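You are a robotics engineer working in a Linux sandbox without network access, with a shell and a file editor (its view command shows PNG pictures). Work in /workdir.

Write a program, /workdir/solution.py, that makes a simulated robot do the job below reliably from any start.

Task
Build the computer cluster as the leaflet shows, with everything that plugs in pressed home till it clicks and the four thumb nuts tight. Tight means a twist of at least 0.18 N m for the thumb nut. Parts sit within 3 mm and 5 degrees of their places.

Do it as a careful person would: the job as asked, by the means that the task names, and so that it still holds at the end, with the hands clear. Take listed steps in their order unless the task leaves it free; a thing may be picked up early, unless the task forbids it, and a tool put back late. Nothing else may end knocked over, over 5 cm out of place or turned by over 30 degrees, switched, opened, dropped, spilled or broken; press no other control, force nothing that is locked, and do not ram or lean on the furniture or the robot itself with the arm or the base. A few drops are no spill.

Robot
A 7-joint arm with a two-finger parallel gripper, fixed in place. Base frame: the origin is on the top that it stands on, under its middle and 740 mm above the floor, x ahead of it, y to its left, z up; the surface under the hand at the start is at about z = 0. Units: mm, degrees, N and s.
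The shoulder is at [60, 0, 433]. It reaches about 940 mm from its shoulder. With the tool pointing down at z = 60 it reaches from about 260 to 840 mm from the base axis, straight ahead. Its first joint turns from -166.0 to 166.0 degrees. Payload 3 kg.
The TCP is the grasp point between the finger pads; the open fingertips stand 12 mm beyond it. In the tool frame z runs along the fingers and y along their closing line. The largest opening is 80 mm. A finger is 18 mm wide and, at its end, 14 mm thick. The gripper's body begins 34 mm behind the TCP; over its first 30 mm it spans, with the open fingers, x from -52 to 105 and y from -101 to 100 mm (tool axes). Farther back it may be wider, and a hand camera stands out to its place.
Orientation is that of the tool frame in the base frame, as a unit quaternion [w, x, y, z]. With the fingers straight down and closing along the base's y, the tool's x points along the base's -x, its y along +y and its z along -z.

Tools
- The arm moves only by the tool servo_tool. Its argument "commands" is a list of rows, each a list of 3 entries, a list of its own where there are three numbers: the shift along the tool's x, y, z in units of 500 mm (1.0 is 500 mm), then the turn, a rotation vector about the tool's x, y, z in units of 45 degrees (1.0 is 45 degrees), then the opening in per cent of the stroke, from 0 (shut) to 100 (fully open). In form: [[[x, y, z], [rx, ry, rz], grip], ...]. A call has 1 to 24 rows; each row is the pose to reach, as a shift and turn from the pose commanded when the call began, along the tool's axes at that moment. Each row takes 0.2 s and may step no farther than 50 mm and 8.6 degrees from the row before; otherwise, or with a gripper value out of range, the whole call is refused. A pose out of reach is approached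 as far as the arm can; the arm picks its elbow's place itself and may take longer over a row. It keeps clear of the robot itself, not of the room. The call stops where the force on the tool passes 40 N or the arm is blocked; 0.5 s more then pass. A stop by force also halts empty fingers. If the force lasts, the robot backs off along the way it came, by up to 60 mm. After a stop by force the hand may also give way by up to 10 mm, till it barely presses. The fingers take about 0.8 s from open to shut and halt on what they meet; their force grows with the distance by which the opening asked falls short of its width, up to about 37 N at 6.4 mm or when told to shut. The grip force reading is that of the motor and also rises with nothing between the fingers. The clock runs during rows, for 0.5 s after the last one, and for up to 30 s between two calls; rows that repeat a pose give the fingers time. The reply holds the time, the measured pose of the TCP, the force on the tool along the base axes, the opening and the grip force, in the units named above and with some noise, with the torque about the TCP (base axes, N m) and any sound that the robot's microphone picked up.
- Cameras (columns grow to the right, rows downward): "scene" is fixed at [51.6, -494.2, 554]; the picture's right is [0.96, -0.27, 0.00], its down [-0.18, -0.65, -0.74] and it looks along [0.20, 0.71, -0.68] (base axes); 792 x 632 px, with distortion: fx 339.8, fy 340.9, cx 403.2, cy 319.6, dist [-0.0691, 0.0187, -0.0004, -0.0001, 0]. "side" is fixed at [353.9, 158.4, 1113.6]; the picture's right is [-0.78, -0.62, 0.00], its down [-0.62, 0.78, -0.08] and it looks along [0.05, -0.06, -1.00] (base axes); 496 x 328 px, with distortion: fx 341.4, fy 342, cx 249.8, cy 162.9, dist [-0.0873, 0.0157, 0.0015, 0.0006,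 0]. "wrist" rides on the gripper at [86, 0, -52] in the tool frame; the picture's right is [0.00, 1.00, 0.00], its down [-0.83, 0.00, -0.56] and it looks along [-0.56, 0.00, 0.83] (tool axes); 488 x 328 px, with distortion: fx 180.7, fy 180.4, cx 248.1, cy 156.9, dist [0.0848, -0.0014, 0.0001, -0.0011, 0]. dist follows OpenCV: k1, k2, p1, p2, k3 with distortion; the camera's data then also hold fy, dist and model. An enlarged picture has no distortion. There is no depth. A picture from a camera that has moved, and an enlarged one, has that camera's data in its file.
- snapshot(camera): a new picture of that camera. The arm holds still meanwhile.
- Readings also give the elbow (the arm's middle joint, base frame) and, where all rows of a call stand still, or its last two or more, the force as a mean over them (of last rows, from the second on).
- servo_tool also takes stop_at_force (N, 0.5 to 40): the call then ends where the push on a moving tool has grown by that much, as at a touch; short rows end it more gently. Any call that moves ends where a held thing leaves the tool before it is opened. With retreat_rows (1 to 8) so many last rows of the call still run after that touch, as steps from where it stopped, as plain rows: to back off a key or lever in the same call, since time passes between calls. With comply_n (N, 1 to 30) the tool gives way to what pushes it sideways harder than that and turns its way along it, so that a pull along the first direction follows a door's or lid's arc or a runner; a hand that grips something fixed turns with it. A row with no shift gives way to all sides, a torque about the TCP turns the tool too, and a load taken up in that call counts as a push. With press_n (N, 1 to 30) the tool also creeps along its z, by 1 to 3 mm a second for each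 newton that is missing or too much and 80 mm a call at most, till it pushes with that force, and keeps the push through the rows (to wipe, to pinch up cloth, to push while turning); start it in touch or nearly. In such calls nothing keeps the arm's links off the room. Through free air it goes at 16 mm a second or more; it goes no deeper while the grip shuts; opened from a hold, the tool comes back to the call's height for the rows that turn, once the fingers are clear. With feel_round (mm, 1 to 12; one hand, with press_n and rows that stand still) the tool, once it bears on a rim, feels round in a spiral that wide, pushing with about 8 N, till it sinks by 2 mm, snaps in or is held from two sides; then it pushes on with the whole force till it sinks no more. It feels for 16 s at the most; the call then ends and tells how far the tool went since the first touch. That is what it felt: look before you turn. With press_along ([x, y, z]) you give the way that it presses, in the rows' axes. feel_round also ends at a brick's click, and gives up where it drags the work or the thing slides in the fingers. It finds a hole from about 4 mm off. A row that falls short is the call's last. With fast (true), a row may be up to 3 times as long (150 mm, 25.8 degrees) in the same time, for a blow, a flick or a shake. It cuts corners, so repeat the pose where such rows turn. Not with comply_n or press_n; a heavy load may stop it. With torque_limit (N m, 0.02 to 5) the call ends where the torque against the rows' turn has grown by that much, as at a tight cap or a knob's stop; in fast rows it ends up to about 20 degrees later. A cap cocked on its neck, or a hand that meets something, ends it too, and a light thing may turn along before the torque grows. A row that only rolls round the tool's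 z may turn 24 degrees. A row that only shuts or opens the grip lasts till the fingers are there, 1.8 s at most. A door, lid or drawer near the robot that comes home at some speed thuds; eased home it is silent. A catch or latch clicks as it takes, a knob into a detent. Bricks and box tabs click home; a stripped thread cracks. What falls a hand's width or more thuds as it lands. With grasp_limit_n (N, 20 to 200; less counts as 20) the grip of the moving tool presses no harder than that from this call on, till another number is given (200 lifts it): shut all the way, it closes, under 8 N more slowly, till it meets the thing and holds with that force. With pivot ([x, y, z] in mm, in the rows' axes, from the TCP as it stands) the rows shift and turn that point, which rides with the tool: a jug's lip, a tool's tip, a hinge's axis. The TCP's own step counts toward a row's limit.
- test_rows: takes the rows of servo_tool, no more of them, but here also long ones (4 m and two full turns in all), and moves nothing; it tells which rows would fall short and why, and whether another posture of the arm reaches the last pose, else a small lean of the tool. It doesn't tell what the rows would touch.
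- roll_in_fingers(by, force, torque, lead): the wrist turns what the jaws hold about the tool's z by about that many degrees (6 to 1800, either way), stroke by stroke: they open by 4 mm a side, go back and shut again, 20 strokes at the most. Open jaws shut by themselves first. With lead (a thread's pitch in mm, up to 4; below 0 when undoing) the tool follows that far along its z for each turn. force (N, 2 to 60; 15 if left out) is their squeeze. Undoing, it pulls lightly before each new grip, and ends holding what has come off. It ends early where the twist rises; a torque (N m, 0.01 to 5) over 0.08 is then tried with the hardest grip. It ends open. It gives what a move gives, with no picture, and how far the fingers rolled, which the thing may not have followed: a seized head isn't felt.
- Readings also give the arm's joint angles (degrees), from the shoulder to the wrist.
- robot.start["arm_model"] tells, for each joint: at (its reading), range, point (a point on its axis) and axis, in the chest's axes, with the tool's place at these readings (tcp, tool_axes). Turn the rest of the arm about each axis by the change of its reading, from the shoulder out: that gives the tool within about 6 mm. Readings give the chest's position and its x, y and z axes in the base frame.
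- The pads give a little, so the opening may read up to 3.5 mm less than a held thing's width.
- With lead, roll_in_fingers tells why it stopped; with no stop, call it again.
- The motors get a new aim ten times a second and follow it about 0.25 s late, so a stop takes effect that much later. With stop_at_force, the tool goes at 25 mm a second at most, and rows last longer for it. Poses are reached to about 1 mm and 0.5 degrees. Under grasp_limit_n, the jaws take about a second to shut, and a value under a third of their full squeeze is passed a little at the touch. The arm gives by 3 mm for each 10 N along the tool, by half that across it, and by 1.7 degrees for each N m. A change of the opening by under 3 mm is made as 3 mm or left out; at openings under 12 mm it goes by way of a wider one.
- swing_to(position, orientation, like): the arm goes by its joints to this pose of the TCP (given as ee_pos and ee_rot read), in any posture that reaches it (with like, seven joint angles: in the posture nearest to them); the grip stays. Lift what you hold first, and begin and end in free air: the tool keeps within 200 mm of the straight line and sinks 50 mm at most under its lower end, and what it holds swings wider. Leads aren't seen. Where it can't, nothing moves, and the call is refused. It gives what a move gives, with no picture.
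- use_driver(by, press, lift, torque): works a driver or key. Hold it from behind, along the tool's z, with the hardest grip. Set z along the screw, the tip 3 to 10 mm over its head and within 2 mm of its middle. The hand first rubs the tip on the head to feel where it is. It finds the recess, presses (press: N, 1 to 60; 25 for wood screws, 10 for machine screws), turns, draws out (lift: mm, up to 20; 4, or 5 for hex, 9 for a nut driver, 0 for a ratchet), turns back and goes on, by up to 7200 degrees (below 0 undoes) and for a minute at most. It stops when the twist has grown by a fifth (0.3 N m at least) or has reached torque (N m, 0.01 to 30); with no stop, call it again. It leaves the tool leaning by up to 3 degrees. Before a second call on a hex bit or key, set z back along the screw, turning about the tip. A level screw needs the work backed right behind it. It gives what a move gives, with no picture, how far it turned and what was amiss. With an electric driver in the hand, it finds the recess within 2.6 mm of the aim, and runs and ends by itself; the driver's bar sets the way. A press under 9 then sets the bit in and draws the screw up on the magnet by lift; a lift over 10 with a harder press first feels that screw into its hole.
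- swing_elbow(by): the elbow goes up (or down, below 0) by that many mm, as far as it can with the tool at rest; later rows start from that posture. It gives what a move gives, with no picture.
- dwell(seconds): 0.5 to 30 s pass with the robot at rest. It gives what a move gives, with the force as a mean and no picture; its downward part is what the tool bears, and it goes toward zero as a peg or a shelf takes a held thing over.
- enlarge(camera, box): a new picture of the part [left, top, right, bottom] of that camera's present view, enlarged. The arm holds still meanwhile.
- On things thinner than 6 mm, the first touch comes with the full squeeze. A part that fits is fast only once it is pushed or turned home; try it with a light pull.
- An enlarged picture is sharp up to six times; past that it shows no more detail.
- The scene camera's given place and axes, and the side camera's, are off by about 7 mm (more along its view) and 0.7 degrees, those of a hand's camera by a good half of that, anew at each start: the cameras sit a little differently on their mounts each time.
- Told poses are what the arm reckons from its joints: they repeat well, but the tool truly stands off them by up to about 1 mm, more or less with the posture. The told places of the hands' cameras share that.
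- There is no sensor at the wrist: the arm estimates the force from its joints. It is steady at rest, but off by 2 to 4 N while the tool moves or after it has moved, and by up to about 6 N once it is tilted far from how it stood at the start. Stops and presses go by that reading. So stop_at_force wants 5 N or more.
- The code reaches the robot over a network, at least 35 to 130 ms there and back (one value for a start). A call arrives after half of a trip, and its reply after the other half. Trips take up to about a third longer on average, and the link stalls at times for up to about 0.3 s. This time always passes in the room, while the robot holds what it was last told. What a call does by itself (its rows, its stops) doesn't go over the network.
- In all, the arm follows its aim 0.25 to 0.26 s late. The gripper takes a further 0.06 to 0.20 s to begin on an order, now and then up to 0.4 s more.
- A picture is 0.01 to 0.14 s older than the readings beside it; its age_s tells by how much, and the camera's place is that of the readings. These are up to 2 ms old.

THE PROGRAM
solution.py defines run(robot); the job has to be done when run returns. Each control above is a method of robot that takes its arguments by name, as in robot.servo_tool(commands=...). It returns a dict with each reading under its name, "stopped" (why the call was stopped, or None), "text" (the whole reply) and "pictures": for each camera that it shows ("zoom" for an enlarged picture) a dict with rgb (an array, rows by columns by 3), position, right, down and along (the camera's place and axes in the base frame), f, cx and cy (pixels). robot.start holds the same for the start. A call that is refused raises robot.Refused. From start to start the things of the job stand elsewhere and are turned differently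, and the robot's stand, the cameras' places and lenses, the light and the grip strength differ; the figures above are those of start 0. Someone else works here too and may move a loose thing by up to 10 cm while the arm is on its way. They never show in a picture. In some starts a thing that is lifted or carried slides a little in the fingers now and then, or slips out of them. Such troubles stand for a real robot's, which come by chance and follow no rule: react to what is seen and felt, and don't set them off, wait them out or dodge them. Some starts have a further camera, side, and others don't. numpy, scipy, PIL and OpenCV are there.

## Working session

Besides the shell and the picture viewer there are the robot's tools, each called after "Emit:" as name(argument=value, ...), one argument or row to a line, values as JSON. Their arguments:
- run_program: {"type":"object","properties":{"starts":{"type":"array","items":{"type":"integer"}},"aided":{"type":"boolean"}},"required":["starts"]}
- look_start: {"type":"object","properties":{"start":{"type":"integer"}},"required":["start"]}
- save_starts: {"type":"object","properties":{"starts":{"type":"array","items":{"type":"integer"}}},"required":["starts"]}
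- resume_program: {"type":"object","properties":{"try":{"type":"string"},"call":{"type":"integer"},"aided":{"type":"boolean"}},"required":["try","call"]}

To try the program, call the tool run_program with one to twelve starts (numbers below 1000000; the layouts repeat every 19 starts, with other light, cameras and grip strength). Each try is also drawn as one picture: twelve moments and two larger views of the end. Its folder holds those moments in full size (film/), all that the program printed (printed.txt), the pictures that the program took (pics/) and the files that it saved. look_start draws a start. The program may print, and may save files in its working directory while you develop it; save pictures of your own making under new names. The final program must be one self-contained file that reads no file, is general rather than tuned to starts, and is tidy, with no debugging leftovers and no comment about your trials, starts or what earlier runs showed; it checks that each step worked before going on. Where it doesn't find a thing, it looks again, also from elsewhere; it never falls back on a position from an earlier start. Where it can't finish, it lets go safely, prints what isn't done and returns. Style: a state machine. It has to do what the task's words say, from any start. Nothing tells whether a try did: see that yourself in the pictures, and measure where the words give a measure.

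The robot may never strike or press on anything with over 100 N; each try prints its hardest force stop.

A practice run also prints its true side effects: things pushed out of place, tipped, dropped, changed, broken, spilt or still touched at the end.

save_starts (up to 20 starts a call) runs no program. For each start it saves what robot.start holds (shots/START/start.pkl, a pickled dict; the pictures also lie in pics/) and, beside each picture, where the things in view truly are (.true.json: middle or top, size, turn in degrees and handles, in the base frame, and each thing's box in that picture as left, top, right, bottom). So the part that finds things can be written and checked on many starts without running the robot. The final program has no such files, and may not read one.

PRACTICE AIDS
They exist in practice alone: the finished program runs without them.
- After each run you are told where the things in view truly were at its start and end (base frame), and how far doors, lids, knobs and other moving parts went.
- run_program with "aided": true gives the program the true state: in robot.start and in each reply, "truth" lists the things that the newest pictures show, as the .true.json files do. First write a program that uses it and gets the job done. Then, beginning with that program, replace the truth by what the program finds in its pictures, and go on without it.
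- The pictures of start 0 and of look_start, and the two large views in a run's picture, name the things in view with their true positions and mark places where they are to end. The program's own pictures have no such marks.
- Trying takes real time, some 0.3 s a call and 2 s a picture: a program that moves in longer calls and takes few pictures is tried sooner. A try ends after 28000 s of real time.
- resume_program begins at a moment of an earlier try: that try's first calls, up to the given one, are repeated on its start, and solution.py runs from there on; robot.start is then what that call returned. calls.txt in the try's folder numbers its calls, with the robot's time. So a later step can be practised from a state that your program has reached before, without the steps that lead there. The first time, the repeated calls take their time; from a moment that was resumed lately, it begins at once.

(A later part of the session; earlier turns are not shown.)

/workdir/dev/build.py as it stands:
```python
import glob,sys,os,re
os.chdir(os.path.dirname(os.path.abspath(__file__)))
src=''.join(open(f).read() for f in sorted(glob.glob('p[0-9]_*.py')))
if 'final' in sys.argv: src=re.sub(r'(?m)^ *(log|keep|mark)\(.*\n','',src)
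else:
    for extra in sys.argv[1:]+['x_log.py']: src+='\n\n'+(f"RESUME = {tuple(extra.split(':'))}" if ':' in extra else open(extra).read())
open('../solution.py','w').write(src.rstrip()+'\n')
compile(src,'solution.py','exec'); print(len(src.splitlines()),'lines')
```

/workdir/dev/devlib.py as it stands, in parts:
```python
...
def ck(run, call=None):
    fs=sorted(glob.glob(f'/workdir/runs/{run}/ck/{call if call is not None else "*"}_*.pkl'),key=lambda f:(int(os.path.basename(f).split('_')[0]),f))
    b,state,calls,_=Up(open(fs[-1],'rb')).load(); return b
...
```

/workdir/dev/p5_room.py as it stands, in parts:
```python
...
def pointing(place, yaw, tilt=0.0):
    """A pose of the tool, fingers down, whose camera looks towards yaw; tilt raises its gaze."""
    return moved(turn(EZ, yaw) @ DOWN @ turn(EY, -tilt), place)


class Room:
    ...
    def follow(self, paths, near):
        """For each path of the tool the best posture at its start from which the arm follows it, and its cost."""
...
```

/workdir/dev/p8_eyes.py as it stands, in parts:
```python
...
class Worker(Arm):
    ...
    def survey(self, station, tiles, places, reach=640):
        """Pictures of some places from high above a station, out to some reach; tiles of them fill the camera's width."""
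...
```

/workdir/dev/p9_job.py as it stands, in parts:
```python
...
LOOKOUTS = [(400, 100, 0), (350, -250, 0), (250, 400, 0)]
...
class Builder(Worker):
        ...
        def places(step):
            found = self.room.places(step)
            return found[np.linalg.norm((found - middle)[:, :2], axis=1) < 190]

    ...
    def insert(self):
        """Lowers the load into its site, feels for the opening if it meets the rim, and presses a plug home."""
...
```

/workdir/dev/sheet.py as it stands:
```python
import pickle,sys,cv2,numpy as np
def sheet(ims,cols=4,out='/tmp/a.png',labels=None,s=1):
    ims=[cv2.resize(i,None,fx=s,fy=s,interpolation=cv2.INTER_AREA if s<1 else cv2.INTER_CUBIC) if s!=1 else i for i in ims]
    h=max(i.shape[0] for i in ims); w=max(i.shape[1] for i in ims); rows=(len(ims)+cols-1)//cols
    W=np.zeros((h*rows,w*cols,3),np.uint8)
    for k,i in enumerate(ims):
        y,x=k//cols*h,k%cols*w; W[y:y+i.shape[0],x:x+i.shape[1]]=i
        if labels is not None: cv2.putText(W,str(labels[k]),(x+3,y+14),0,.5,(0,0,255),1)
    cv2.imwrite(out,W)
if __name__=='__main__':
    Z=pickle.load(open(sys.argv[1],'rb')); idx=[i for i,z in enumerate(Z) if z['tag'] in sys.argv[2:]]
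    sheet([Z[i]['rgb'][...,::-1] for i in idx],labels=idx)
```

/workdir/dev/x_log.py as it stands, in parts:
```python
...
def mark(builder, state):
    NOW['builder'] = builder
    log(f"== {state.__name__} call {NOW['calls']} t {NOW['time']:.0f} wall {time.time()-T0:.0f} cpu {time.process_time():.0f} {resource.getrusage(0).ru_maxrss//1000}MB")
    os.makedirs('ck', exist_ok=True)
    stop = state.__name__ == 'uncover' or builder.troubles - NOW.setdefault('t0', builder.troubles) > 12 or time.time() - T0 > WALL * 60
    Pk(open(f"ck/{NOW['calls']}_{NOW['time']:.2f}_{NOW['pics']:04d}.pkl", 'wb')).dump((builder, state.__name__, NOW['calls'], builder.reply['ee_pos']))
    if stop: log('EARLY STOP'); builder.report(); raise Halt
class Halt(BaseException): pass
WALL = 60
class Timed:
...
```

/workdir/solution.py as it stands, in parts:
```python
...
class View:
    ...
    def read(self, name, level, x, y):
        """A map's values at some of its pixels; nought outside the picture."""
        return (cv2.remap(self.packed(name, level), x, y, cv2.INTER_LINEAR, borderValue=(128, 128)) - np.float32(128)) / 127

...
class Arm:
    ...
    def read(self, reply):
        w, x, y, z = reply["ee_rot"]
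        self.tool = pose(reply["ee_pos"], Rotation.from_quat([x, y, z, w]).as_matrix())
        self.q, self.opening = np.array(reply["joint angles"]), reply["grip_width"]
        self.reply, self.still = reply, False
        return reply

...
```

Emit:
run_program(
  starts=[1,4,9,11,12,14],
)

```text
start 1: the program ran to its end; ended at 1 s after 1 calls; force stops 0; side effects: none; picture: runs/022_start1/film.png
truly, at the start (base frame, mm): carrier board middle [126.0, 445.0, 6.0], turned -168.0 degrees; spacer tube middle [183.0, 184.0, 30.0], turned 27.0 degrees; spacer tube middle [472.0, 13.0, 30.0], turned 153.0 degrees; spacer tube middle [203.0, -278.0, 30.0], turned 114.0 degrees; spacer tube middle [386.0, 143.0, 30.0], turned 87.0 degrees; fan deck middle [248.0, -114.0, 12.0], turned -90.0 degrees; red computer card middle [279.0, 297.0, 11.0], turned 105.0 degrees; plug-in drive middle [405.0, 192.0, 5.0], turned -146.0 degrees; yellow computer card middle [375.0, 545.0, 8.0], turned 77.0 degrees; plug-in drive middle [592.0, 412.0, 5.0], turned 23.0 degrees; blue computer card middle [382.0, 90.0, 8.0], turned 174.0 degrees; plug-in drive middle [450.0, 71.0, 5.0], turned -37.0 degrees; purple computer card middle [468.0, 273.0, 8.0], turned 134.0 degrees; plug-in drive middle [187.0, 583.0, 5.0], turned 146.0 degrees; power module middle [471.0, -60.0, 10.0], turned -172.0 degrees; plug-in fuse middle [372.0, 2.0, 3.0], turned -136.0 degrees
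truly, at the end (base frame, mm): carrier board middle [126.0, 445.0, 6.0], turned -168.0 degrees; spacer tube middle [183.0, 184.0, 30.0], turned 27.0 degrees; spacer tube middle [472.0, 13.0, 30.0], turned 153.0 degrees; spacer tube middle [203.0, -278.0, 30.0], turned 114.0 degrees; spacer tube middle [386.0, 143.0, 30.0], turned 87.0 degrees; fan deck middle [248.0, -114.0, 12.0], turned -90.0 degrees; red computer card middle [279.0, 297.0, 11.0], turned 105.0 degrees; plug-in drive middle [405.0, 192.0, 5.0], turned -146.0 degrees; yellow computer card middle [375.0, 545.0, 8.0], turned 77.0 degrees; plug-in drive middle [592.0, 412.0, 5.0], turned 23.0 degrees; blue computer card middle [382.0, 90.0, 8.0], turned 174.0 degrees; plug-in drive middle [450.0, 71.0, 5.0], turned -37.0 degrees; purple computer card middle [468.0, 273.0, 8.0], turned 134.0 degrees; plug-in drive middle [187.0, 583.0, 5.0], turned 146.0 degrees; power module middle [471.0, -60.0, 10.0], turned -172.0 degrees; plug-in fuse middle [372.0, 2.0, 3.0], turned -136.0 degrees
Not done: the board or the base was not found

start 4: the program ran to its end; ended at 1 s after 1 calls; force stops 0; side effects: none; picture: runs/022_start4/film.png
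truly, at the start (base frame, mm): carrier board middle [249.0, 664.0, 6.0], turned -87.0 degrees; spacer tube middle [481.0, 121.0, 30.0], turned -179.0 degrees; spacer tube middle [492.0, 208.0, 30.0], turned 84.0 degrees; spacer tube middle [292.0, -174.0, 30.0], turned -13.0 degrees; spacer tube middle [415.0, 159.0, 34.0], turned 108.0 degrees; fan deck middle [235.0, 84.0, 12.0], turned -106.0 degrees; red computer card middle [367.0, 765.0, 8.0], turned -159.0 degrees; plug-in drive middle [474.0, 579.0, 11.0], turned -30.0 degrees; yellow computer card middle [489.0, 677.0, 15.0], turned 146.0 degrees; plug-in drive middle [282.0, 606.0, 16.0], turned 93.0 degrees; blue computer card middle [483.0, 507.0, 8.0], turned -5.0 degrees; plug-in drive middle [171.0, 352.0, 5.0], turned 16.0 degrees; purple computer card middle [531.0, 674.0, 8.0], turned 146.0 degrees; plug-in drive middle [440.0, 416.0, 5.0], turned -30.0 degrees; power module middle [561.0, 66.0, 10.0], turned -2.0 degrees; plug-in fuse middle [350.0, -132.0, 3.0], turned -131.0 degrees
truly, at the end (base frame, mm): carrier board middle [249.0, 664.0, 6.0], turned -87.0 degrees; spacer tube middle [481.0, 121.0, 30.0], turned -179.0 degrees; spacer tube middle [492.0, 208.0, 30.0], turned 84.0 degrees; spacer tube middle [292.0, -174.0, 30.0], turned -13.0 degrees; spacer tube middle [415.0, 159.0, 34.0], turned 108.0 degrees; fan deck middle [235.0, 84.0, 12.0], turned -106.0 degrees; red computer card middle [367.0, 765.0, 8.0], turned -159.0 degrees; plug-in drive middle [474.0, 579.0, 11.0], turned -30.0 degrees; yellow computer card middle [489.0, 677.0, 15.0], turned 146.0 degrees; plug-in drive middle [282.0, 606.0, 16.0], turned 93.0 degrees; blue computer card middle [483.0, 507.0,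 8.0], turned -5.0 degrees; plug-in drive middle [171.0, 352.0, 5.0], turned 16.0 degrees; purple computer card middle [531.0, 674.0, 8.0], turned 146.0 degrees; plug-in drive middle [440.0, 416.0, 5.0], turned -30.0 degrees; power module middle [561.0, 66.0, 10.0], turned -2.0 degrees; plug-in fuse middle [350.0, -132.0, 3.0], turned -131.0 degrees
Not done: the board or the base was not found

start 9: the program ran to its end; ended at 1 s after 1 calls; force stops 0; side effects: none; picture: runs/022_start9/film.png
truly, at the start (base frame, mm): carrier board middle [224.0, 361.0, 6.0], turned -100.0 degrees; spacer tube middle [302.0, -303.0, 30.0], turned 158.0 degrees; spacer tube middle [385.0, -160.0, 34.0], turned 104.0 degrees; spacer tube middle [352.0, -434.0, 30.0], turned 179.0 degrees; spacer tube middle [443.0, -233.0, 34.0], turned -34.0 degrees; fan deck middle [169.0, -254.0, 12.0], turned -111.0 degrees; red computer card middle [525.0, 308.0, 8.0], turned 47.0 degrees; plug-in drive middle [152.0, 373.0, 6.0], turned 170.0 degrees; yellow computer card middle [503.0, 457.0, 8.0], turned -160.0 degrees; plug-in drive middle [432.0, 84.0, 5.0], turned 140.0 degrees; blue computer card middle [437.0, 139.0, 8.0], turned -100.0 degrees; plug-in drive middle [286.0, 241.0, 5.0], turned 148.0 degrees; purple computer card middle [412.0, 459.0, 8.0], turned 141.0 degrees; plug-in drive middle [386.0, 198.0, 5.0], turned 10.0 degrees; power module middle [573.0, -308.0, 10.0], turned -26.0 degrees; plug-in fuse middle [291.0, -408.0, 3.0], turned -160.0 degrees
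truly, at the end (base frame, mm): carrier board middle [224.0, 361.0, 6.0], turned -100.0 degrees; spacer tube middle [302.0, -303.0, 30.0], turned 158.0 degrees; spacer tube middle [385.0, -160.0, 34.0], turned 104.0 degrees; spacer tube middle [352.0, -434.0, 30.0], turned 179.0 degrees; spacer tube middle [443.0, -233.0, 34.0], turned -34.0 degrees; fan deck middle [169.0, -254.0, 12.0], turned -111.0 degrees; red computer card middle [525.0, 308.0, 8.0], turned 47.0 degrees; plug-in drive middle [152.0, 373.0, 6.0], turned 170.0 degrees; yellow computer card middle [503.0, 457.0, 8.0], turned -160.0 degrees; plug-in drive middle [432.0, 84.0, 5.0], turned 140.0 degrees; blue computer card middle [437.0, 139.0, 8.0], turned -100.0 degrees; plug-in drive middle [286.0, 241.0, 5.0], turned 148.0 degrees; purple computer card middle [412.0, 459.0, 8.0], turned 141.0 degrees; plug-in drive middle [386.0, 198.0, 5.0], turned 10.0 degrees; power module middle [573.0, -308.0, 10.0], turned -26.0 degrees; plug-in fuse middle [291.0, -408.0, 3.0], turned -160.0 degrees
Not done: the board or the base was not found

start 11: the program ran to its end; ended at 1 s after 1 calls; force stops 0; side effects: none; picture: runs/022_start11/film.png
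truly, at the start (base frame, mm): carrier board middle [208.0, 531.0, 6.0], turned -91.0 degrees; spacer tube middle [435.0, 344.0, 30.0], turned 52.0 degrees; spacer tube middle [185.0, 314.0, 30.0], turned -36.0 degrees; spacer tube middle [345.0, -227.0, 30.0], turned -54.0 degrees; spacer tube middle [448.0, 16.0, 34.0], turned -80.0 degrees; fan deck middle [229.0, -35.0, 12.0], turned -94.0 degrees; red computer card middle [369.0, 647.0, 8.0], turned 93.0 degrees; plug-in drive middle [224.0, 577.0, 17.0], turned -105.0 degrees; yellow computer card middle [420.0, 286.0, 8.0], turned -164.0 degrees; plug-in drive middle [406.0, 744.0, 5.0], turned -26.0 degrees; blue computer card middle [493.0, 589.0, 8.0], turned 172.0 degrees; plug-in drive middle [330.0, 528.0, 8.0], turned -180.0 degrees; purple computer card middle [336.0, 745.0, 8.0], turned 156.0 degrees; plug-in drive middle [197.0, 435.0, 14.0], turned 85.0 degrees; power module middle [448.0, 174.0, 10.0], turned 172.0 degrees; plug-in fuse middle [395.0, 200.0, 3.0], turned 120.0 degrees
truly, at the end (base frame, mm): carrier board middle [208.0, 531.0, 6.0], turned -91.0 degrees; spacer tube middle [435.0, 344.0, 30.0], turned 52.0 degrees; spacer tube middle [185.0, 314.0, 30.0], turned -36.0 degrees; spacer tube middle [345.0, -227.0, 30.0], turned -54.0 degrees; spacer tube middle [448.0, 16.0, 34.0], turned -80.0 degrees; fan deck middle [229.0, -35.0, 12.0], turned -94.0 degrees; red computer card middle [369.0, 647.0, 8.0], turned 93.0 degrees; plug-in drive middle [224.0, 577.0, 17.0], turned -105.0 degrees; yellow computer card middle [420.0, 286.0, 8.0], turned -164.0 degrees; plug-in drive middle [406.0, 744.0, 5.0], turned -26.0 degrees; blue computer card middle [493.0, 589.0, 8.0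], turned 172.0 degrees; plug-in drive middle [330.0, 528.0, 8.0], turned -180.0 degrees; purple computer card middle [336.0, 745.0, 8.0], turned 156.0 degrees; plug-in drive middle [197.0, 435.0, 14.0], turned 85.0 degrees; power module middle [448.0, 174.0, 10.0], turned 172.0 degrees; plug-in fuse middle [395.0, 200.0, 3.0], turned 120.0 degrees
Not done: the board or the base was not found

start 12: the program ran to its end; ended at 1 s after 1 calls; force stops 0; side effects: none; picture: runs/022_start12/film.png
truly, at the start (base frame, mm): carrier board middle [135.0, 343.0, 6.0], turned -8.0 degrees; spacer tube middle [355.0, -183.0, 34.0], turned -26.0 degrees; spacer tube middle [399.0, -21.0, 30.0], turned 137.0 degrees; spacer tube middle [434.0, -132.0, 34.0], turned -115.0 degrees; spacer tube middle [347.0, -387.0, 30.0], turned -45.0 degrees; fan deck middle [188.0, -249.0, 12.0], turned -62.0 degrees; red computer card middle [392.0, 125.0, 8.0], turned -43.0 degrees; plug-in drive middle [276.0, 320.0, 5.0], turned -70.0 degrees; yellow computer card middle [316.0, 210.0, 8.0], turned 46.0 degrees; plug-in drive middle [458.0, 244.0, 7.0], turned -77.0 degrees; blue computer card middle [281.0, 414.0, 8.0], turned 174.0 degrees; plug-in drive middle [247.0, 232.0, 5.0], turned -89.0 degrees; purple computer card middle [463.0, 136.0, 8.0], turned 65.0 degrees; plug-in drive middle [452.0, -24.0, 5.0], turned -133.0 degrees; power module middle [539.0, -276.0, 10.0], turned -59.0 degrees; plug-in fuse middle [609.0, -210.0, 3.0], turned -16.0 degrees
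truly, at the end (base frame, mm): carrier board middle [135.0, 343.0, 6.0], turned -8.0 degrees; spacer tube middle [355.0, -183.0, 34.0], turned -26.0 degrees; spacer tube middle [399.0, -21.0, 30.0], turned 137.0 degrees; spacer tube middle [434.0, -132.0, 34.0], turned -115.0 degrees; spacer tube middle [347.0, -387.0, 30.0], turned -45.0 degrees; fan deck middle [188.0, -249.0, 12.0], turned -62.0 degrees; red computer card middle [392.0, 125.0, 8.0], turned -43.0 degrees; plug-in drive middle [276.0, 320.0, 5.0], turned -70.0 degrees; yellow computer card middle [316.0, 210.0, 8.0], turned 46.0 degrees; plug-in drive middle [458.0, 244.0, 7.0], turned -77.0 degrees; blue computer card middle [281.0, 414.0, 8.0], turned 174.0 degrees; plug-in drive middle [247.0, 232.0, 5.0], turned -89.0 degrees; purple computer card middle [463.0, 136.0, 8.0], turned 65.0 degrees; plug-in drive middle [452.0, -24.0, 5.0], turned -133.0 degrees; power module middle [539.0, -276.0, 10.0], turned -59.0 degrees; plug-in fuse middle [609.0, -210.0, 3.0], turned -16.0 degrees
Not done: the board or the base was not found

start 14: the program ran to its end; ended at 1 s after 1 calls; force stops 0; side effects: none; picture: runs/022_start14/film.png
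truly, at the start (base frame, mm): carrier board middle [86.0, 293.0, 6.0], turned -165.0 degrees; spacer tube middle [439.0, -265.0, 34.0], turned 178.0 degrees; spacer tube middle [495.0, -227.0, 7.0], turned 89.0 degrees; spacer tube middle [361.0, -292.0, 34.0], turned 116.0 degrees; spacer tube middle [564.0, -236.0, 30.0], turned 0.0 degrees; fan deck middle [175.0, -261.0, 12.0], turned -79.0 degrees; red computer card middle [413.0, 125.0, 8.0], turned 72.0 degrees; plug-in drive middle [431.0, 202.0, 5.0], turned -161.0 degrees; yellow computer card middle [519.0, 322.0, 8.0], turned 1.0 degrees; plug-in drive middle [297.0, 286.0, 5.0], turned 105.0 degrees; blue computer card middle [438.0, 4.0, 8.0], turned 154.0 degrees; plug-in drive middle [365.0, 509.0, 5.0], turned 93.0 degrees; purple computer card middle [509.0, 392.0, 8.0], turned 9.0 degrees; plug-in drive middle [249.0, 445.0, 5.0], turned -95.0 degrees; power module middle [397.0, -128.0, 14.0], turned 25.0 degrees; plug-in fuse middle [311.0, -404.0, 3.0], turned -144.0 degrees
truly, at the end (base frame, mm): carrier board middle [86.0, 293.0, 6.0], turned -165.0 degrees; spacer tube middle [439.0, -265.0, 34.0], turned 178.0 degrees; spacer tube middle [495.0, -227.0, 7.0], turned 89.0 degrees; spacer tube middle [361.0, -292.0, 34.0], turned 116.0 degrees; spacer tube middle [564.0, -236.0, 30.0], turned 0.0 degrees; fan deck middle [175.0, -261.0, 12.0], turned -79.0 degrees; red computer card middle [413.0, 125.0, 8.0], turned 72.0 degrees; plug-in drive middle [431.0, 202.0, 5.0], turned -161.0 degrees; yellow computer card middle [519.0, 322.0, 8.0], turned 1.0 degrees; plug-in drive middle [297.0, 286.0, 5.0], turned 105.0 degrees; blue computer card middle [438.0, 4.0, 8.0], turned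 154.0 degrees; plug-in drive middle [365.0, 509.0, 5.0], turned 93.0 degrees; purple computer card middle [509.0, 392.0, 8.0], turned 9.0 degrees; plug-in drive middle [249.0, 445.0, 5.0], turned -95.0 degrees; power module middle [397.0, -128.0, 14.0], turned 25.0 degrees; plug-in fuse middle [311.0, -404.0, 3.0], turned -144.0 degrees
Not done: the board or the base was not found
```

```bash
cd /workdir/dev; head -12 /workdir/runs/022_start1/log.txt | cut -c1-250; sed -n '/^class Thing/,$p' p1_models.py
```

```text
== rise call 0 t 0 wall 0 cpu 1 103MB
== choose call 1 t 1 wall 1 cpu 1 104MB
== find_leaflet call 1 t 1 wall 1 cpu 1 104MB
FAULT the leaflet was not seen
== recover call 1 t 1 wall 2 cpu 1 104MB
== choose call 1 t 1 wall 2 cpu 1 104MB
== find_leaflet call 1 t 1 wall 2 cpu 1 104MB
FAULT the leaflet was not seen
== recover call 1 t 1 wall 2 cpu 1 105MB
== choose call 1 t 1 wall 2 cpu 1 105MB
== find_leaflet call 1 t 1 wall 2 cpu 1 105MB
FAULT the leaflet was not seen
```

```bash
cd /workdir/dev; diff old/v21/p8_eyes.py p8_eyes.py | head -60; diff old/v21/p7_arm.py p7_arm.py
```

```text
9c9,15
<         self.load, self.taken, self.width = None, None, 0.0
---
>         self.load, self.imprint, self.width = None, None, 0.0
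> 
>     def rise_to_air(self):
>         rise = self.room.headroom(self.tool, self.opening, self.load)
>         if rise:
>             self.glide(moved(self.tool, rise * EZ), 15)
>             self.check_load()
11a18,22
>         """Goes to a pose of the tool in some posture: straight up into free air, across by the joints, and straight down."""
>         self.rise_to_air()
>         drop = self.room.headroom(goal, self.opening, self.load)
>         high = moved(goal, drop * EZ)
>         q = self.room.bent(q, [high])[0] if drop else q
13c24,25
<         for stop, tool in [(stop, self.chain.tool(stop)) for stop in (stops or [])[:-1]] + [(q, goal)]:
---
>         log('   travel', drop, stops and len(stops))
>         for stop, tool in [(stop, self.chain.tool(stop)) for stop in (stops or [])[:-1]] + [(q, high)]:
18a31,32
>         if drop and self.glide(goal, 15, stop_at_force=12)["stopped"]:
>             raise Fault("the hand met something")
116c130
<             scatter = (3, 3, 2, 1.5, 1.5, 1.5) if thing.loose else (3, 3, 0.01, 0.01, 0.01, 1.5)
---
>             scatter = (4, 4, 2, 1.5, 1.5, 2) if thing.loose else (5, 5, 0.01, 0.01, 0.01, 2.5)
123c137
<             at, support = fit(model, thing.at, views, (3, 3, 1, 0.3, 0.3, 2), 3, self.room.near(thing, 20))
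---
>             at, support = fit(model, thing.at, views, (3, 3, 1, 1, 1, 2) if thing.loose else (9, 9, 1, 0.3, 0.3, 5), 3, self.room.near(thing, 20))
126c140
<             if support > 0.45:
---
>             if support > (0.5 if thing.loose else 0.62):
161,162c175,176
<     def feel_load(self, covers=()):
<         """Measures how the thing lies between the fingers. Gives whether it has slid there."""
---
>     def load_picture(self):
>         """A picture of the thing in the hand."""
164,176c178,200
<         thing, at = self.load[0], self.tool @ inverse(self.taken)
<         view, doubt = self.picture_of(carry(at, thing.model.corners)), (1.2, 0.3, 1.2, 0.4, 2, 0.4)
<         thing.at, support = fit(thing.model, at, [view], doubt, 1.5, covers, self.tool)
<         up, across = way_up(self.tool), self.tool[:3, 1]
<         other = polish(thing.model, moved(at, -2 * up), [view], (1.5, 0.1, 4, 0.1, 6, 0.1), 1.5,
<                        lambda poses: 0.004 * np.linalg.norm(carry(poses, [thing.model.middle])[:, 0] - thing.middle, axis=1),
<                        np.array([np.cross(across, up), across, up]).T)
<         other, better = fit(thing.model, other, [view], doubt, 2, covers, self.tool)
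<         way = np.linalg.norm(carry(other, thing.model.corners) - thing.corners, axis=1).max()
<         slid = way > 1 and better > support + 0.04 + 0.005 * way
<         if slid:
<             thing.at, self.taken = other, inverse(other) @ self.tool
<         self.load = thing, inverse(thing.at) @ self.tool
---
>         thing, grip = self.load
>         thing.at = self.tool @ inverse(grip)
>         view = self.picture_of(thing.corners)
15c15
<         self.seat = inverse(self.tool) @ View(self.lens, self.mount, self.tool, self.opening).told
---
>         self.seat = inverse(self.tool) @ camera_of(self.lens)
84c84
<         return View(reply["pictures"]["zoom"], self.mount, self.tool, self.opening)
---
>         return View(reply["pictures"]["zoom"], self.tool, self.opening, self.seat, self.mount)
```

```bash
cd /workdir/dev; cat > /tmp/f1.py <<'E'
import sys; sys.path.insert(0,'/workdir/dev')
from devlib import *
b=ck('022_start1',1)
print(b.seat, b.tool, b.q)
def travel(g,q): print('travel',g[:3,3],q)
b.travel=travel; b.picture=lambda t,z: print('pic',t,z)
print(len(b.room.places(25)))
print(b.survey(np.array(LOOKOUTS[0]), 2, b.room.places(25), 2000))
print(b.room.follow([[pointing(np.array([400,100,480.]),15)]],b.q))
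E
python3 /tmp/f1.py; grep -n "class Thing" -A45 p*.py | cut -d- -f3- | head -70
```

```text
[[ -0.    -0.83  -0.56  86.7 ]
 [  1.    -0.    -0.    -0.33]
 [ -0.    -0.56   0.83 -52.  ]
 [  0.     0.     0.     1.  ]] [[ -1.   -0.    0.  475. ]
 [ -0.    1.    0.   96.6]
 [ -0.   -0.   -1.  380.3]
 [  0.    0.    0.    1. ]] [ 10.3 -17.3   2.7 145.4   1.   51.9  12.2]
2340
travel [483.08 124.81 478.  ] [ 12.14 -20.47   3.88 133.25   1.47  67.18  -1.19]
pic [122.  82.] 1.88
pic [122. 246.] 1.88
pic [366.  82.] 1.88
pic [366. 246.] 1.88
travel [417.47  15.08 478.  ] [ -4.03 -36.31   5.5  145.83   3.45  70.39  77.85]
pic [122.  82.] 1.88
pic [122. 246.] 1.88
pic [366. 246.] 1.88
travel [368.05 180.6  478.  ] [ 35.93 -36.39  -4.71 145.92  -2.97  70.4  -78.27]
pic [122. 246.] 1.88
pic [366.  82.] 1.88
pic [366. 246.] 1.88
[None, None, None, None, None, None, None, None, None, None]
(array([[ 12.23, -36.92,   3.53, 146.04,   2.24,  70.84,  -0.66]]), array([0.23]))
p3_search.py:17:class Thing:
    """One thing on the table, where it is believed to be."""

    def __init__(self, kind, at, score=1.0):
        self.kind, self.model, self.at, self.score = kind, MODELS[kind], at, score
        self.site, self.doubt, self.moves, self.failed = None, DOUBT, 0, []

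    @property
    def loose(self):
        """Whether it is a part that is not built in yet."""
        return self.kind not in FIXTURES and (self.site is None or self.site.use == "holder")

    @property
    def root(self):
        """The thing on the table that carries it."""
        return self.site.host.root if self.site else self

    @property
    def middle(self):
        return carry(self.at, self.model.middle)

    @property
    def corners(self):
        return carry(self.at, self.model.corners)

    def distance(self, points):
        return self.model.distance(carry(inverse(self.at), points))


def grounded(places, things):
    """The places, each on the table or on the highest plate that lies there."""
    places = places * [1.0, 1.0, 0.0]
    for thing in things:
        if thing.kind in FURNITURE and thing.kind != "leaflet":
            plate = max(thing.model.solids, key=lambda solid: solid.half[0])
            on = (np.abs(carry(inverse(thing.at), places)) < plate.half)[:, :2].all(1)
            places[on, 2] = np.maximum(places[on, 2], thing.at[2, 3] + plate.hi[2])
    return places


def resting(model, axes, places):
    """Poses of a model, turned so, with its middle over these places and its lowest point at their height."""
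    poses = np.tile(axes, (len(places), 1, 1))
    poses[:, :3, 3] = places - np.r_[carry(axes, model.middle)[:2], lowest(axes, model.shell)]
    return poses
```

```bash
cd /workdir/dev; sed -i 's/T0 > WALL \* 60/T0 > MINUTES * 60/; s/^WALL = 60/MINUTES = 60/' x_log.py; python3 build.py; python3 - <<'E'
import ast,collections
t=ast.parse(open('/workdir/solution.py').read()); c=collections.Counter()
for n in t.body:
    if isinstance(n,(ast.FunctionDef,ast.ClassDef)): c[n.name]+=1
    if isinstance(n,ast.Assign):
        for x in n.targets:
            for y in ast.walk(x):
                if isinstance(y,ast.Name) and isinstance(y.ctx,ast.Store): c[y.id]+=1
print([k for k,v in c.items() if v>1])
E
```

```text
2339 lines
['run']
```

Emit:
run_program(
  starts=[1,4,9,11,12,14],
)

```text
start 1: the program ran to its end; ended at 2167 s after 1787 calls; force stops 0; side effects: cl spacer is still touched; picture: runs/023_start1/film.png
truly, at the start (base frame, mm): carrier board middle [126.0, 445.0, 6.0], turned -168.0 degrees; spacer tube middle [183.0, 184.0, 30.0], turned 27.0 degrees; spacer tube middle [472.0, 13.0, 30.0], turned 153.0 degrees; spacer tube middle [203.0, -278.0, 30.0], turned 114.0 degrees; spacer tube middle [386.0, 143.0, 30.0], turned 87.0 degrees; fan deck middle [248.0, -114.0, 12.0], turned -90.0 degrees; red computer card middle [279.0, 297.0, 11.0], turned 105.0 degrees; plug-in drive middle [405.0, 192.0, 5.0], turned -146.0 degrees; yellow computer card middle [375.0, 545.0, 8.0], turned 77.0 degrees; plug-in drive middle [592.0, 412.0, 5.0], turned 23.0 degrees; blue computer card middle [382.0, 90.0, 8.0], turned 174.0 degrees; plug-in drive middle [450.0, 71.0, 5.0], turned -37.0 degrees; purple computer card middle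 [468.0, 273.0, 8.0], turned 134.0 degrees; plug-in drive middle [187.0, 583.0, 5.0], turned 146.0 degrees; power module middle [471.0, -60.0, 10.0], turned -172.0 degrees; plug-in fuse middle [372.0, 2.0, 3.0], turned -136.0 degrees
truly, at the end (base frame, mm): carrier board middle [282.0, 150.0, 22.0], turned -90.0 degrees; spacer tube middle [183.0, 183.0, 80.0], turned 27.0 degrees; spacer tube middle [229.0, 50.0, 48.0], turned -76.0 degrees; spacer tube middle [332.0, 49.0, 48.0], turned -9.0 degrees; spacer tube middle [386.0, 143.0, 30.0], turned 87.0 degrees; fan deck middle [248.0, -114.0, 12.0], turned -90.0 degrees; red computer card middle [304.0, 218.0, 45.0], turned -90.0 degrees; plug-in drive middle [246.0, 182.0, 43.0], turned 89.0 degrees; yellow computer card middle [304.0, 177.0, 45.0], turned -90.0 degrees; plug-in drive middle [246.0, 102.0, 43.0], turned -90.0 degrees; blue computer card middle [304.0, 137.0, 45.0], turned -90.0 degrees; plug-in drive middle [246.0, 222.0, 43.0], turned -90.0 degrees; purple computer card middle [304.0, 97.0, 45.0], turned -90.0 degrees; plug-in drive middle [246.0, 142.0, 43.0], turned -91.0 degrees; power module middle [295.0, 67.0, 38.0], turned -90.0 degrees; plug-in fuse middle [256.0, 67.0, 31.0], turned -91.0 degrees
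Not done: 2 x spacer not built in; 1 x deck not built in; 4 x nut not built in

start 4: the program ran to its end; ended at 936 s after 747 calls; force stops 0; side effects: none; picture: runs/023_start4/film.png
truly, at the start (base frame, mm): carrier board middle [249.0, 664.0, 6.0], turned -87.0 degrees; spacer tube middle [481.0, 121.0, 30.0], turned -179.0 degrees; spacer tube middle [492.0, 208.0, 30.0], turned 84.0 degrees; spacer tube middle [292.0, -174.0, 30.0], turned -13.0 degrees; spacer tube middle [415.0, 159.0, 34.0], turned 108.0 degrees; fan deck middle [235.0, 84.0, 12.0], turned -106.0 degrees; red computer card middle [367.0, 765.0, 8.0], turned -159.0 degrees; plug-in drive middle [474.0, 579.0, 11.0], turned -30.0 degrees; yellow computer card middle [489.0, 677.0, 15.0], turned 146.0 degrees; plug-in drive middle [282.0, 606.0, 16.0], turned 93.0 degrees; blue computer card middle [483.0, 507.0, 8.0], turned -5.0 degrees; plug-in drive middle [171.0, 352.0, 5.0], turned 16.0 degrees; purple computer card middle [531.0, 674.0, 8.0], turned 146.0 degrees; plug-in drive middle [440.0, 416.0, 5.0], turned -30.0 degrees; power module middle [561.0, 66.0, 10.0], turned -2.0 degrees; plug-in fuse middle [350.0, -132.0, 3.0], turned -131.0 degrees
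truly, at the end (base frame, mm): carrier board middle [284.0, 351.0, 22.0], turned -90.0 degrees; spacer tube middle [481.0, 121.0, 30.0], turned -179.0 degrees; spacer tube middle [492.0, 208.0, 30.0], turned 84.0 degrees; spacer tube middle [292.0, -174.0, 30.0], turned -13.0 degrees; spacer tube middle [415.0, 159.0, 34.0], turned 108.0 degrees; fan deck middle [235.0, 84.0, 12.0], turned -106.0 degrees; red computer card middle [305.0, 419.0, 45.0], turned -90.0 degrees; plug-in drive middle [474.0, 579.0, 11.0], turned -28.0 degrees; yellow computer card middle [306.0, 378.0, 45.0], turned -90.0 degrees; plug-in drive middle [76.0, 525.0, 5.0], turned 30.0 degrees; blue computer card middle [306.0, 339.0, 45.0], turned -90.0 degrees; plug-in drive middle [171.0, 352.0, 5.0], turned 16.0 degrees; purple computer card middle [532.0, 673.0, 8.0], turned 146.0 degrees; plug-in drive middle [440.0, 416.0, 5.0], turned -30.0 degrees; power module middle [561.0, 66.0, 10.0], turned -2.0 degrees; plug-in fuse middle [350.0, -132.0, 3.0], turned -131.0 degrees
Not done: 1 x purple not built in; 4 x drive not built in; 1 x fuse not built in; 1 x power not built in; 4 x spacer not built in; 1 x deck not built in; 4 x nut not built in

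start 9: the program ran to its end; ended at 2305 s after 1854 calls; force stops 0; side effects: cl nut is still touched; picture: runs/023_start9/film.png
truly, at the start (base frame, mm): carrier board middle [224.0, 361.0, 6.0], turned -100.0 degrees; spacer tube middle [302.0, -303.0, 30.0], turned 158.0 degrees; spacer tube middle [385.0, -160.0, 34.0], turned 104.0 degrees; spacer tube middle [352.0, -434.0, 30.0], turned 179.0 degrees; spacer tube middle [443.0, -233.0, 34.0], turned -34.0 degrees; fan deck middle [169.0, -254.0, 12.0], turned -111.0 degrees; red computer card middle [525.0, 308.0, 8.0], turned 47.0 degrees; plug-in drive middle [152.0, 373.0, 6.0], turned 170.0 degrees; yellow computer card middle [503.0, 457.0, 8.0], turned -160.0 degrees; plug-in drive middle [432.0, 84.0, 5.0], turned 140.0 degrees; blue computer card middle [437.0, 139.0, 8.0], turned -100.0 degrees; plug-in drive middle [286.0, 241.0, 5.0], turned 148.0 degrees; purple computer card middle [412.0, 459.0, 8.0], turned 141.0 degrees; plug-in drive middle [386.0, 198.0, 5.0], turned 10.0 degrees; power module middle [573.0, -308.0, 10.0], turned -26.0 degrees; plug-in fuse middle [291.0, -408.0, 3.0], turned -160.0 degrees
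truly, at the end (base frame, mm): carrier board middle [284.0, 47.0, 22.0], turned -89.0 degrees; spacer tube middle [231.0, 148.0, 48.0], turned -50.0 degrees; spacer tube middle [333.0, 149.0, 48.0], turned -112.0 degrees; fan deck middle [284.0, 48.0, 89.0], turned 91.0 degrees; red computer card middle [304.0, 115.0, 45.0], turned -89.0 degrees; plug-in drive middle [246.0, 118.0, 43.0], turned -88.0 degrees; yellow computer card middle [305.0, 75.0, 45.0], turned -89.0 degrees; blue computer card middle [306.0, 35.0, 45.0], turned -89.0 degrees; plug-in drive middle [247.0, 78.0, 43.0], turned -89.0 degrees; purple computer card middle [306.0, -5.0, 45.0], turned -89.0 degrees; plug-in drive middle [248.0, 38.0, 43.0], turned -89.0 degrees; power module middle [299.0, -36.0, 38.0], turned -89.0 degrees; plug-in fuse middle [259.0, -36.0, 31.0], turned 91.0 degrees; thumb nut middle [406.0, -47.0, 8.0], turned -31.0 degrees; thumb nut middle [477.0, -3.0, 8.0], turned 77.0 degrees; thumb nut middle [234.0, -54.0, 88.0], turned 34.0 degrees
Not done: 2 x nut not built in

start 11: the program ran to its end; ended at 880 s after 1230 calls; force stops 0; side effects: none; picture: runs/023_start11/film.png
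truly, at the start (base frame, mm): carrier board middle [208.0, 531.0, 6.0], turned -91.0 degrees; spacer tube middle [435.0, 344.0, 30.0], turned 52.0 degrees; spacer tube middle [185.0, 314.0, 30.0], turned -36.0 degrees; spacer tube middle [345.0, -227.0, 30.0], turned -54.0 degrees; spacer tube middle [448.0, 16.0, 34.0], turned -80.0 degrees; fan deck middle [229.0, -35.0, 12.0], turned -94.0 degrees; red computer card middle [369.0, 647.0, 8.0], turned 93.0 degrees; plug-in drive middle [224.0, 577.0, 17.0], turned -105.0 degrees; yellow computer card middle [420.0, 286.0, 8.0], turned -164.0 degrees; plug-in drive middle [406.0, 744.0, 5.0], turned -26.0 degrees; blue computer card middle [493.0, 589.0, 8.0], turned 172.0 degrees; plug-in drive middle [330.0, 528.0, 8.0], turned -180.0 degrees; purple computer card middle [336.0, 745.0, 8.0], turned 156.0 degrees; plug-in drive middle [197.0, 435.0, 14.0], turned 85.0 degrees; power module middle [448.0, 174.0, 10.0], turned 172.0 degrees; plug-in fuse middle [395.0, 200.0, 3.0], turned 120.0 degrees
truly, at the end (base frame, mm): carrier board middle [208.0, 531.0, 6.0], turned -91.0 degrees; spacer tube middle [435.0, 344.0, 30.0], turned 52.0 degrees; spacer tube middle [185.0, 314.0, 30.0], turned -36.0 degrees; spacer tube middle [345.0, -227.0, 30.0], turned -54.0 degrees; spacer tube middle [448.0, 16.0, 34.0], turned -80.0 degrees; fan deck middle [229.0, -35.0, 12.0], turned -94.0 degrees; red computer card middle [369.0, 647.0, 8.0], turned 93.0 degrees; plug-in drive middle [75.0, 501.0, 5.0], turned 150.0 degrees; yellow computer card middle [420.0, 286.0, 8.0], turned -164.0 degrees; plug-in drive middle [406.0, 744.0, 5.0], turned -26.0 degrees; blue computer card middle [493.0, 589.0, 8.0],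 turned 172.0 degrees; plug-in drive middle [330.0, 528.0, 8.0], turned -180.0 degrees; purple computer card middle [336.0, 745.0, 8.0], turned 156.0 degrees; plug-in drive middle [142.0, 378.0, 5.0], turned -156.0 degrees; power module middle [448.0, 174.0, 10.0], turned 172.0 degrees; plug-in fuse middle [395.0, 200.0, 3.0], turned 120.0 degrees
Not done: 1 x board not built in; 1 x red not built in; 1 x yellow not built in; 1 x blue not built in; 1 x purple not built in; 4 x drive not built in; 1 x fuse not built in; 1 x power not built in; 4 x spacer not built in; 1 x deck not built in; 4 x nut not built in

start 12: the program ran to its end; ended at 2597 s after 1957 calls; force stops 1, the hardest at 40 N; side effects: cl nut is still touched; picture: runs/023_start12/film.png
truly, at the start (base frame, mm): carrier board middle [135.0, 343.0, 6.0], turned -8.0 degrees; spacer tube middle [355.0, -183.0, 34.0], turned -26.0 degrees; spacer tube middle [399.0, -21.0, 30.0], turned 137.0 degrees; spacer tube middle [434.0, -132.0, 34.0], turned -115.0 degrees; spacer tube middle [347.0, -387.0, 30.0], turned -45.0 degrees; fan deck middle [188.0, -249.0, 12.0], turned -62.0 degrees; red computer card middle [392.0, 125.0, 8.0], turned -43.0 degrees; plug-in drive middle [276.0, 320.0, 5.0], turned -70.0 degrees; yellow computer card middle [316.0, 210.0, 8.0], turned 46.0 degrees; plug-in drive middle [458.0, 244.0, 7.0], turned -77.0 degrees; blue computer card middle [281.0, 414.0, 8.0], turned 174.0 degrees; plug-in drive middle [247.0, 232.0, 5.0], turned -89.0 degrees; purple computer card middle [463.0, 136.0, 8.0], turned 65.0 degrees; plug-in drive middle [452.0, -24.0, 5.0], turned -133.0 degrees; power module middle [539.0, -276.0, 10.0], turned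 -59.0 degrees; plug-in fuse middle [609.0, -210.0, 3.0], turned -16.0 degrees
truly, at the end (base frame, mm): carrier board middle [286.0, 48.0, 22.0], turned -90.0 degrees; spacer tube middle [338.0, 149.0, 48.0], turned 40.0 degrees; spacer tube middle [336.0, -53.0, 48.0], turned 82.0 degrees; spacer tube middle [234.0, -53.0, 48.0], turned -125.0 degrees; spacer tube middle [235.0, 149.0, 48.0], turned 125.0 degrees; fan deck middle [286.0, 48.0, 89.0], turned 90.0 degrees; red computer card middle [308.0, 116.0, 45.0], turned -90.0 degrees; plug-in drive middle [250.0, 80.0, 43.0], turned 90.0 degrees; yellow computer card middle [308.0, 76.0, 45.0], turned -90.0 degrees; plug-in drive middle [250.0, 120.0, 43.0], turned -90.0 degrees; plug-in drive middle [249.0, 0.0, 43.0], turned 90.0 degrees; purple computer card middle [308.0, -5.0, 45.0], turned -90.0 degrees; plug-in drive middle [250.0, 40.0, 43.0], turned 90.0 degrees; power module middle [300.0, -35.0, 38.0], turned -90.0 degrees; plug-in fuse middle [260.0, -35.0, 31.0], turned -90.0 degrees; thumb nut middle [336.0, -54.0, 88.0], turned 89.0 degrees
Not done: 3 x nut not built in

start 14: the program ran to its end; ended at 2590 s after 2065 calls; force stops 1, the hardest at 40 N; side effects: cl nut is still touched; picture: runs/023_start14/film.png
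truly, at the start (base frame, mm): carrier board middle [86.0, 293.0, 6.0], turned -165.0 degrees; spacer tube middle [439.0, -265.0, 34.0], turned 178.0 degrees; spacer tube middle [495.0, -227.0, 7.0], turned 89.0 degrees; spacer tube middle [361.0, -292.0, 34.0], turned 116.0 degrees; spacer tube middle [564.0, -236.0, 30.0], turned 0.0 degrees; fan deck middle [175.0, -261.0, 12.0], turned -79.0 degrees; red computer card middle [413.0, 125.0, 8.0], turned 72.0 degrees; plug-in drive middle [431.0, 202.0, 5.0], turned -161.0 degrees; yellow computer card middle [519.0, 322.0, 8.0], turned 1.0 degrees; plug-in drive middle [297.0, 286.0, 5.0], turned 105.0 degrees; blue computer card middle [438.0, 4.0, 8.0], turned 154.0 degrees; plug-in drive middle [365.0, 509.0, 5.0], turned 93.0 degrees; purple computer card middle [509.0, 392.0, 8.0], turned 9.0 degrees; plug-in drive middle [249.0, 445.0, 5.0], turned -95.0 degrees; power module middle [397.0, -128.0, 14.0], turned 25.0 degrees; plug-in fuse middle [311.0, -404.0, 3.0], turned -144.0 degrees
truly, at the end (base frame, mm): carrier board middle [268.0, 51.0, 22.0], turned -85.0 degrees; spacer tube middle [208.0, 148.0, 48.0], turned 144.0 degrees; spacer tube middle [310.0, 156.0, 48.0], turned 105.0 degrees; spacer tube middle [326.0, -45.0, 48.0], turned -139.0 degrees; fan deck middle [268.0, 51.0, 89.0], turned 95.0 degrees; red computer card middle [283.0, 120.0, 45.0], turned -85.0 degrees; plug-in drive middle [232.0, 40.0, 43.0], turned -85.0 degrees; yellow computer card middle [287.0, 80.0, 45.0], turned -85.0 degrees; plug-in drive middle [236.0, 0.0, 43.0], turned -84.0 degrees; blue computer card middle [291.0, 41.0, 45.0], turned -85.0 degrees; plug-in drive middle [226.0, 119.0, 43.0], turned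 -85.0 degrees; purple computer card middle [294.0, 1.0, 45.0], turned -85.0 degrees; plug-in drive middle [229.0, 79.0, 43.0], turned -84.0 degrees; power module middle [288.0, -31.0, 38.0], turned -85.0 degrees; thumb nut middle [459.0, -150.0, 10.0], turned -23.0 degrees; thumb nut middle [457.0, 68.0, 8.0], turned 178.0 degrees
Not done: 2 x nut not built in
```

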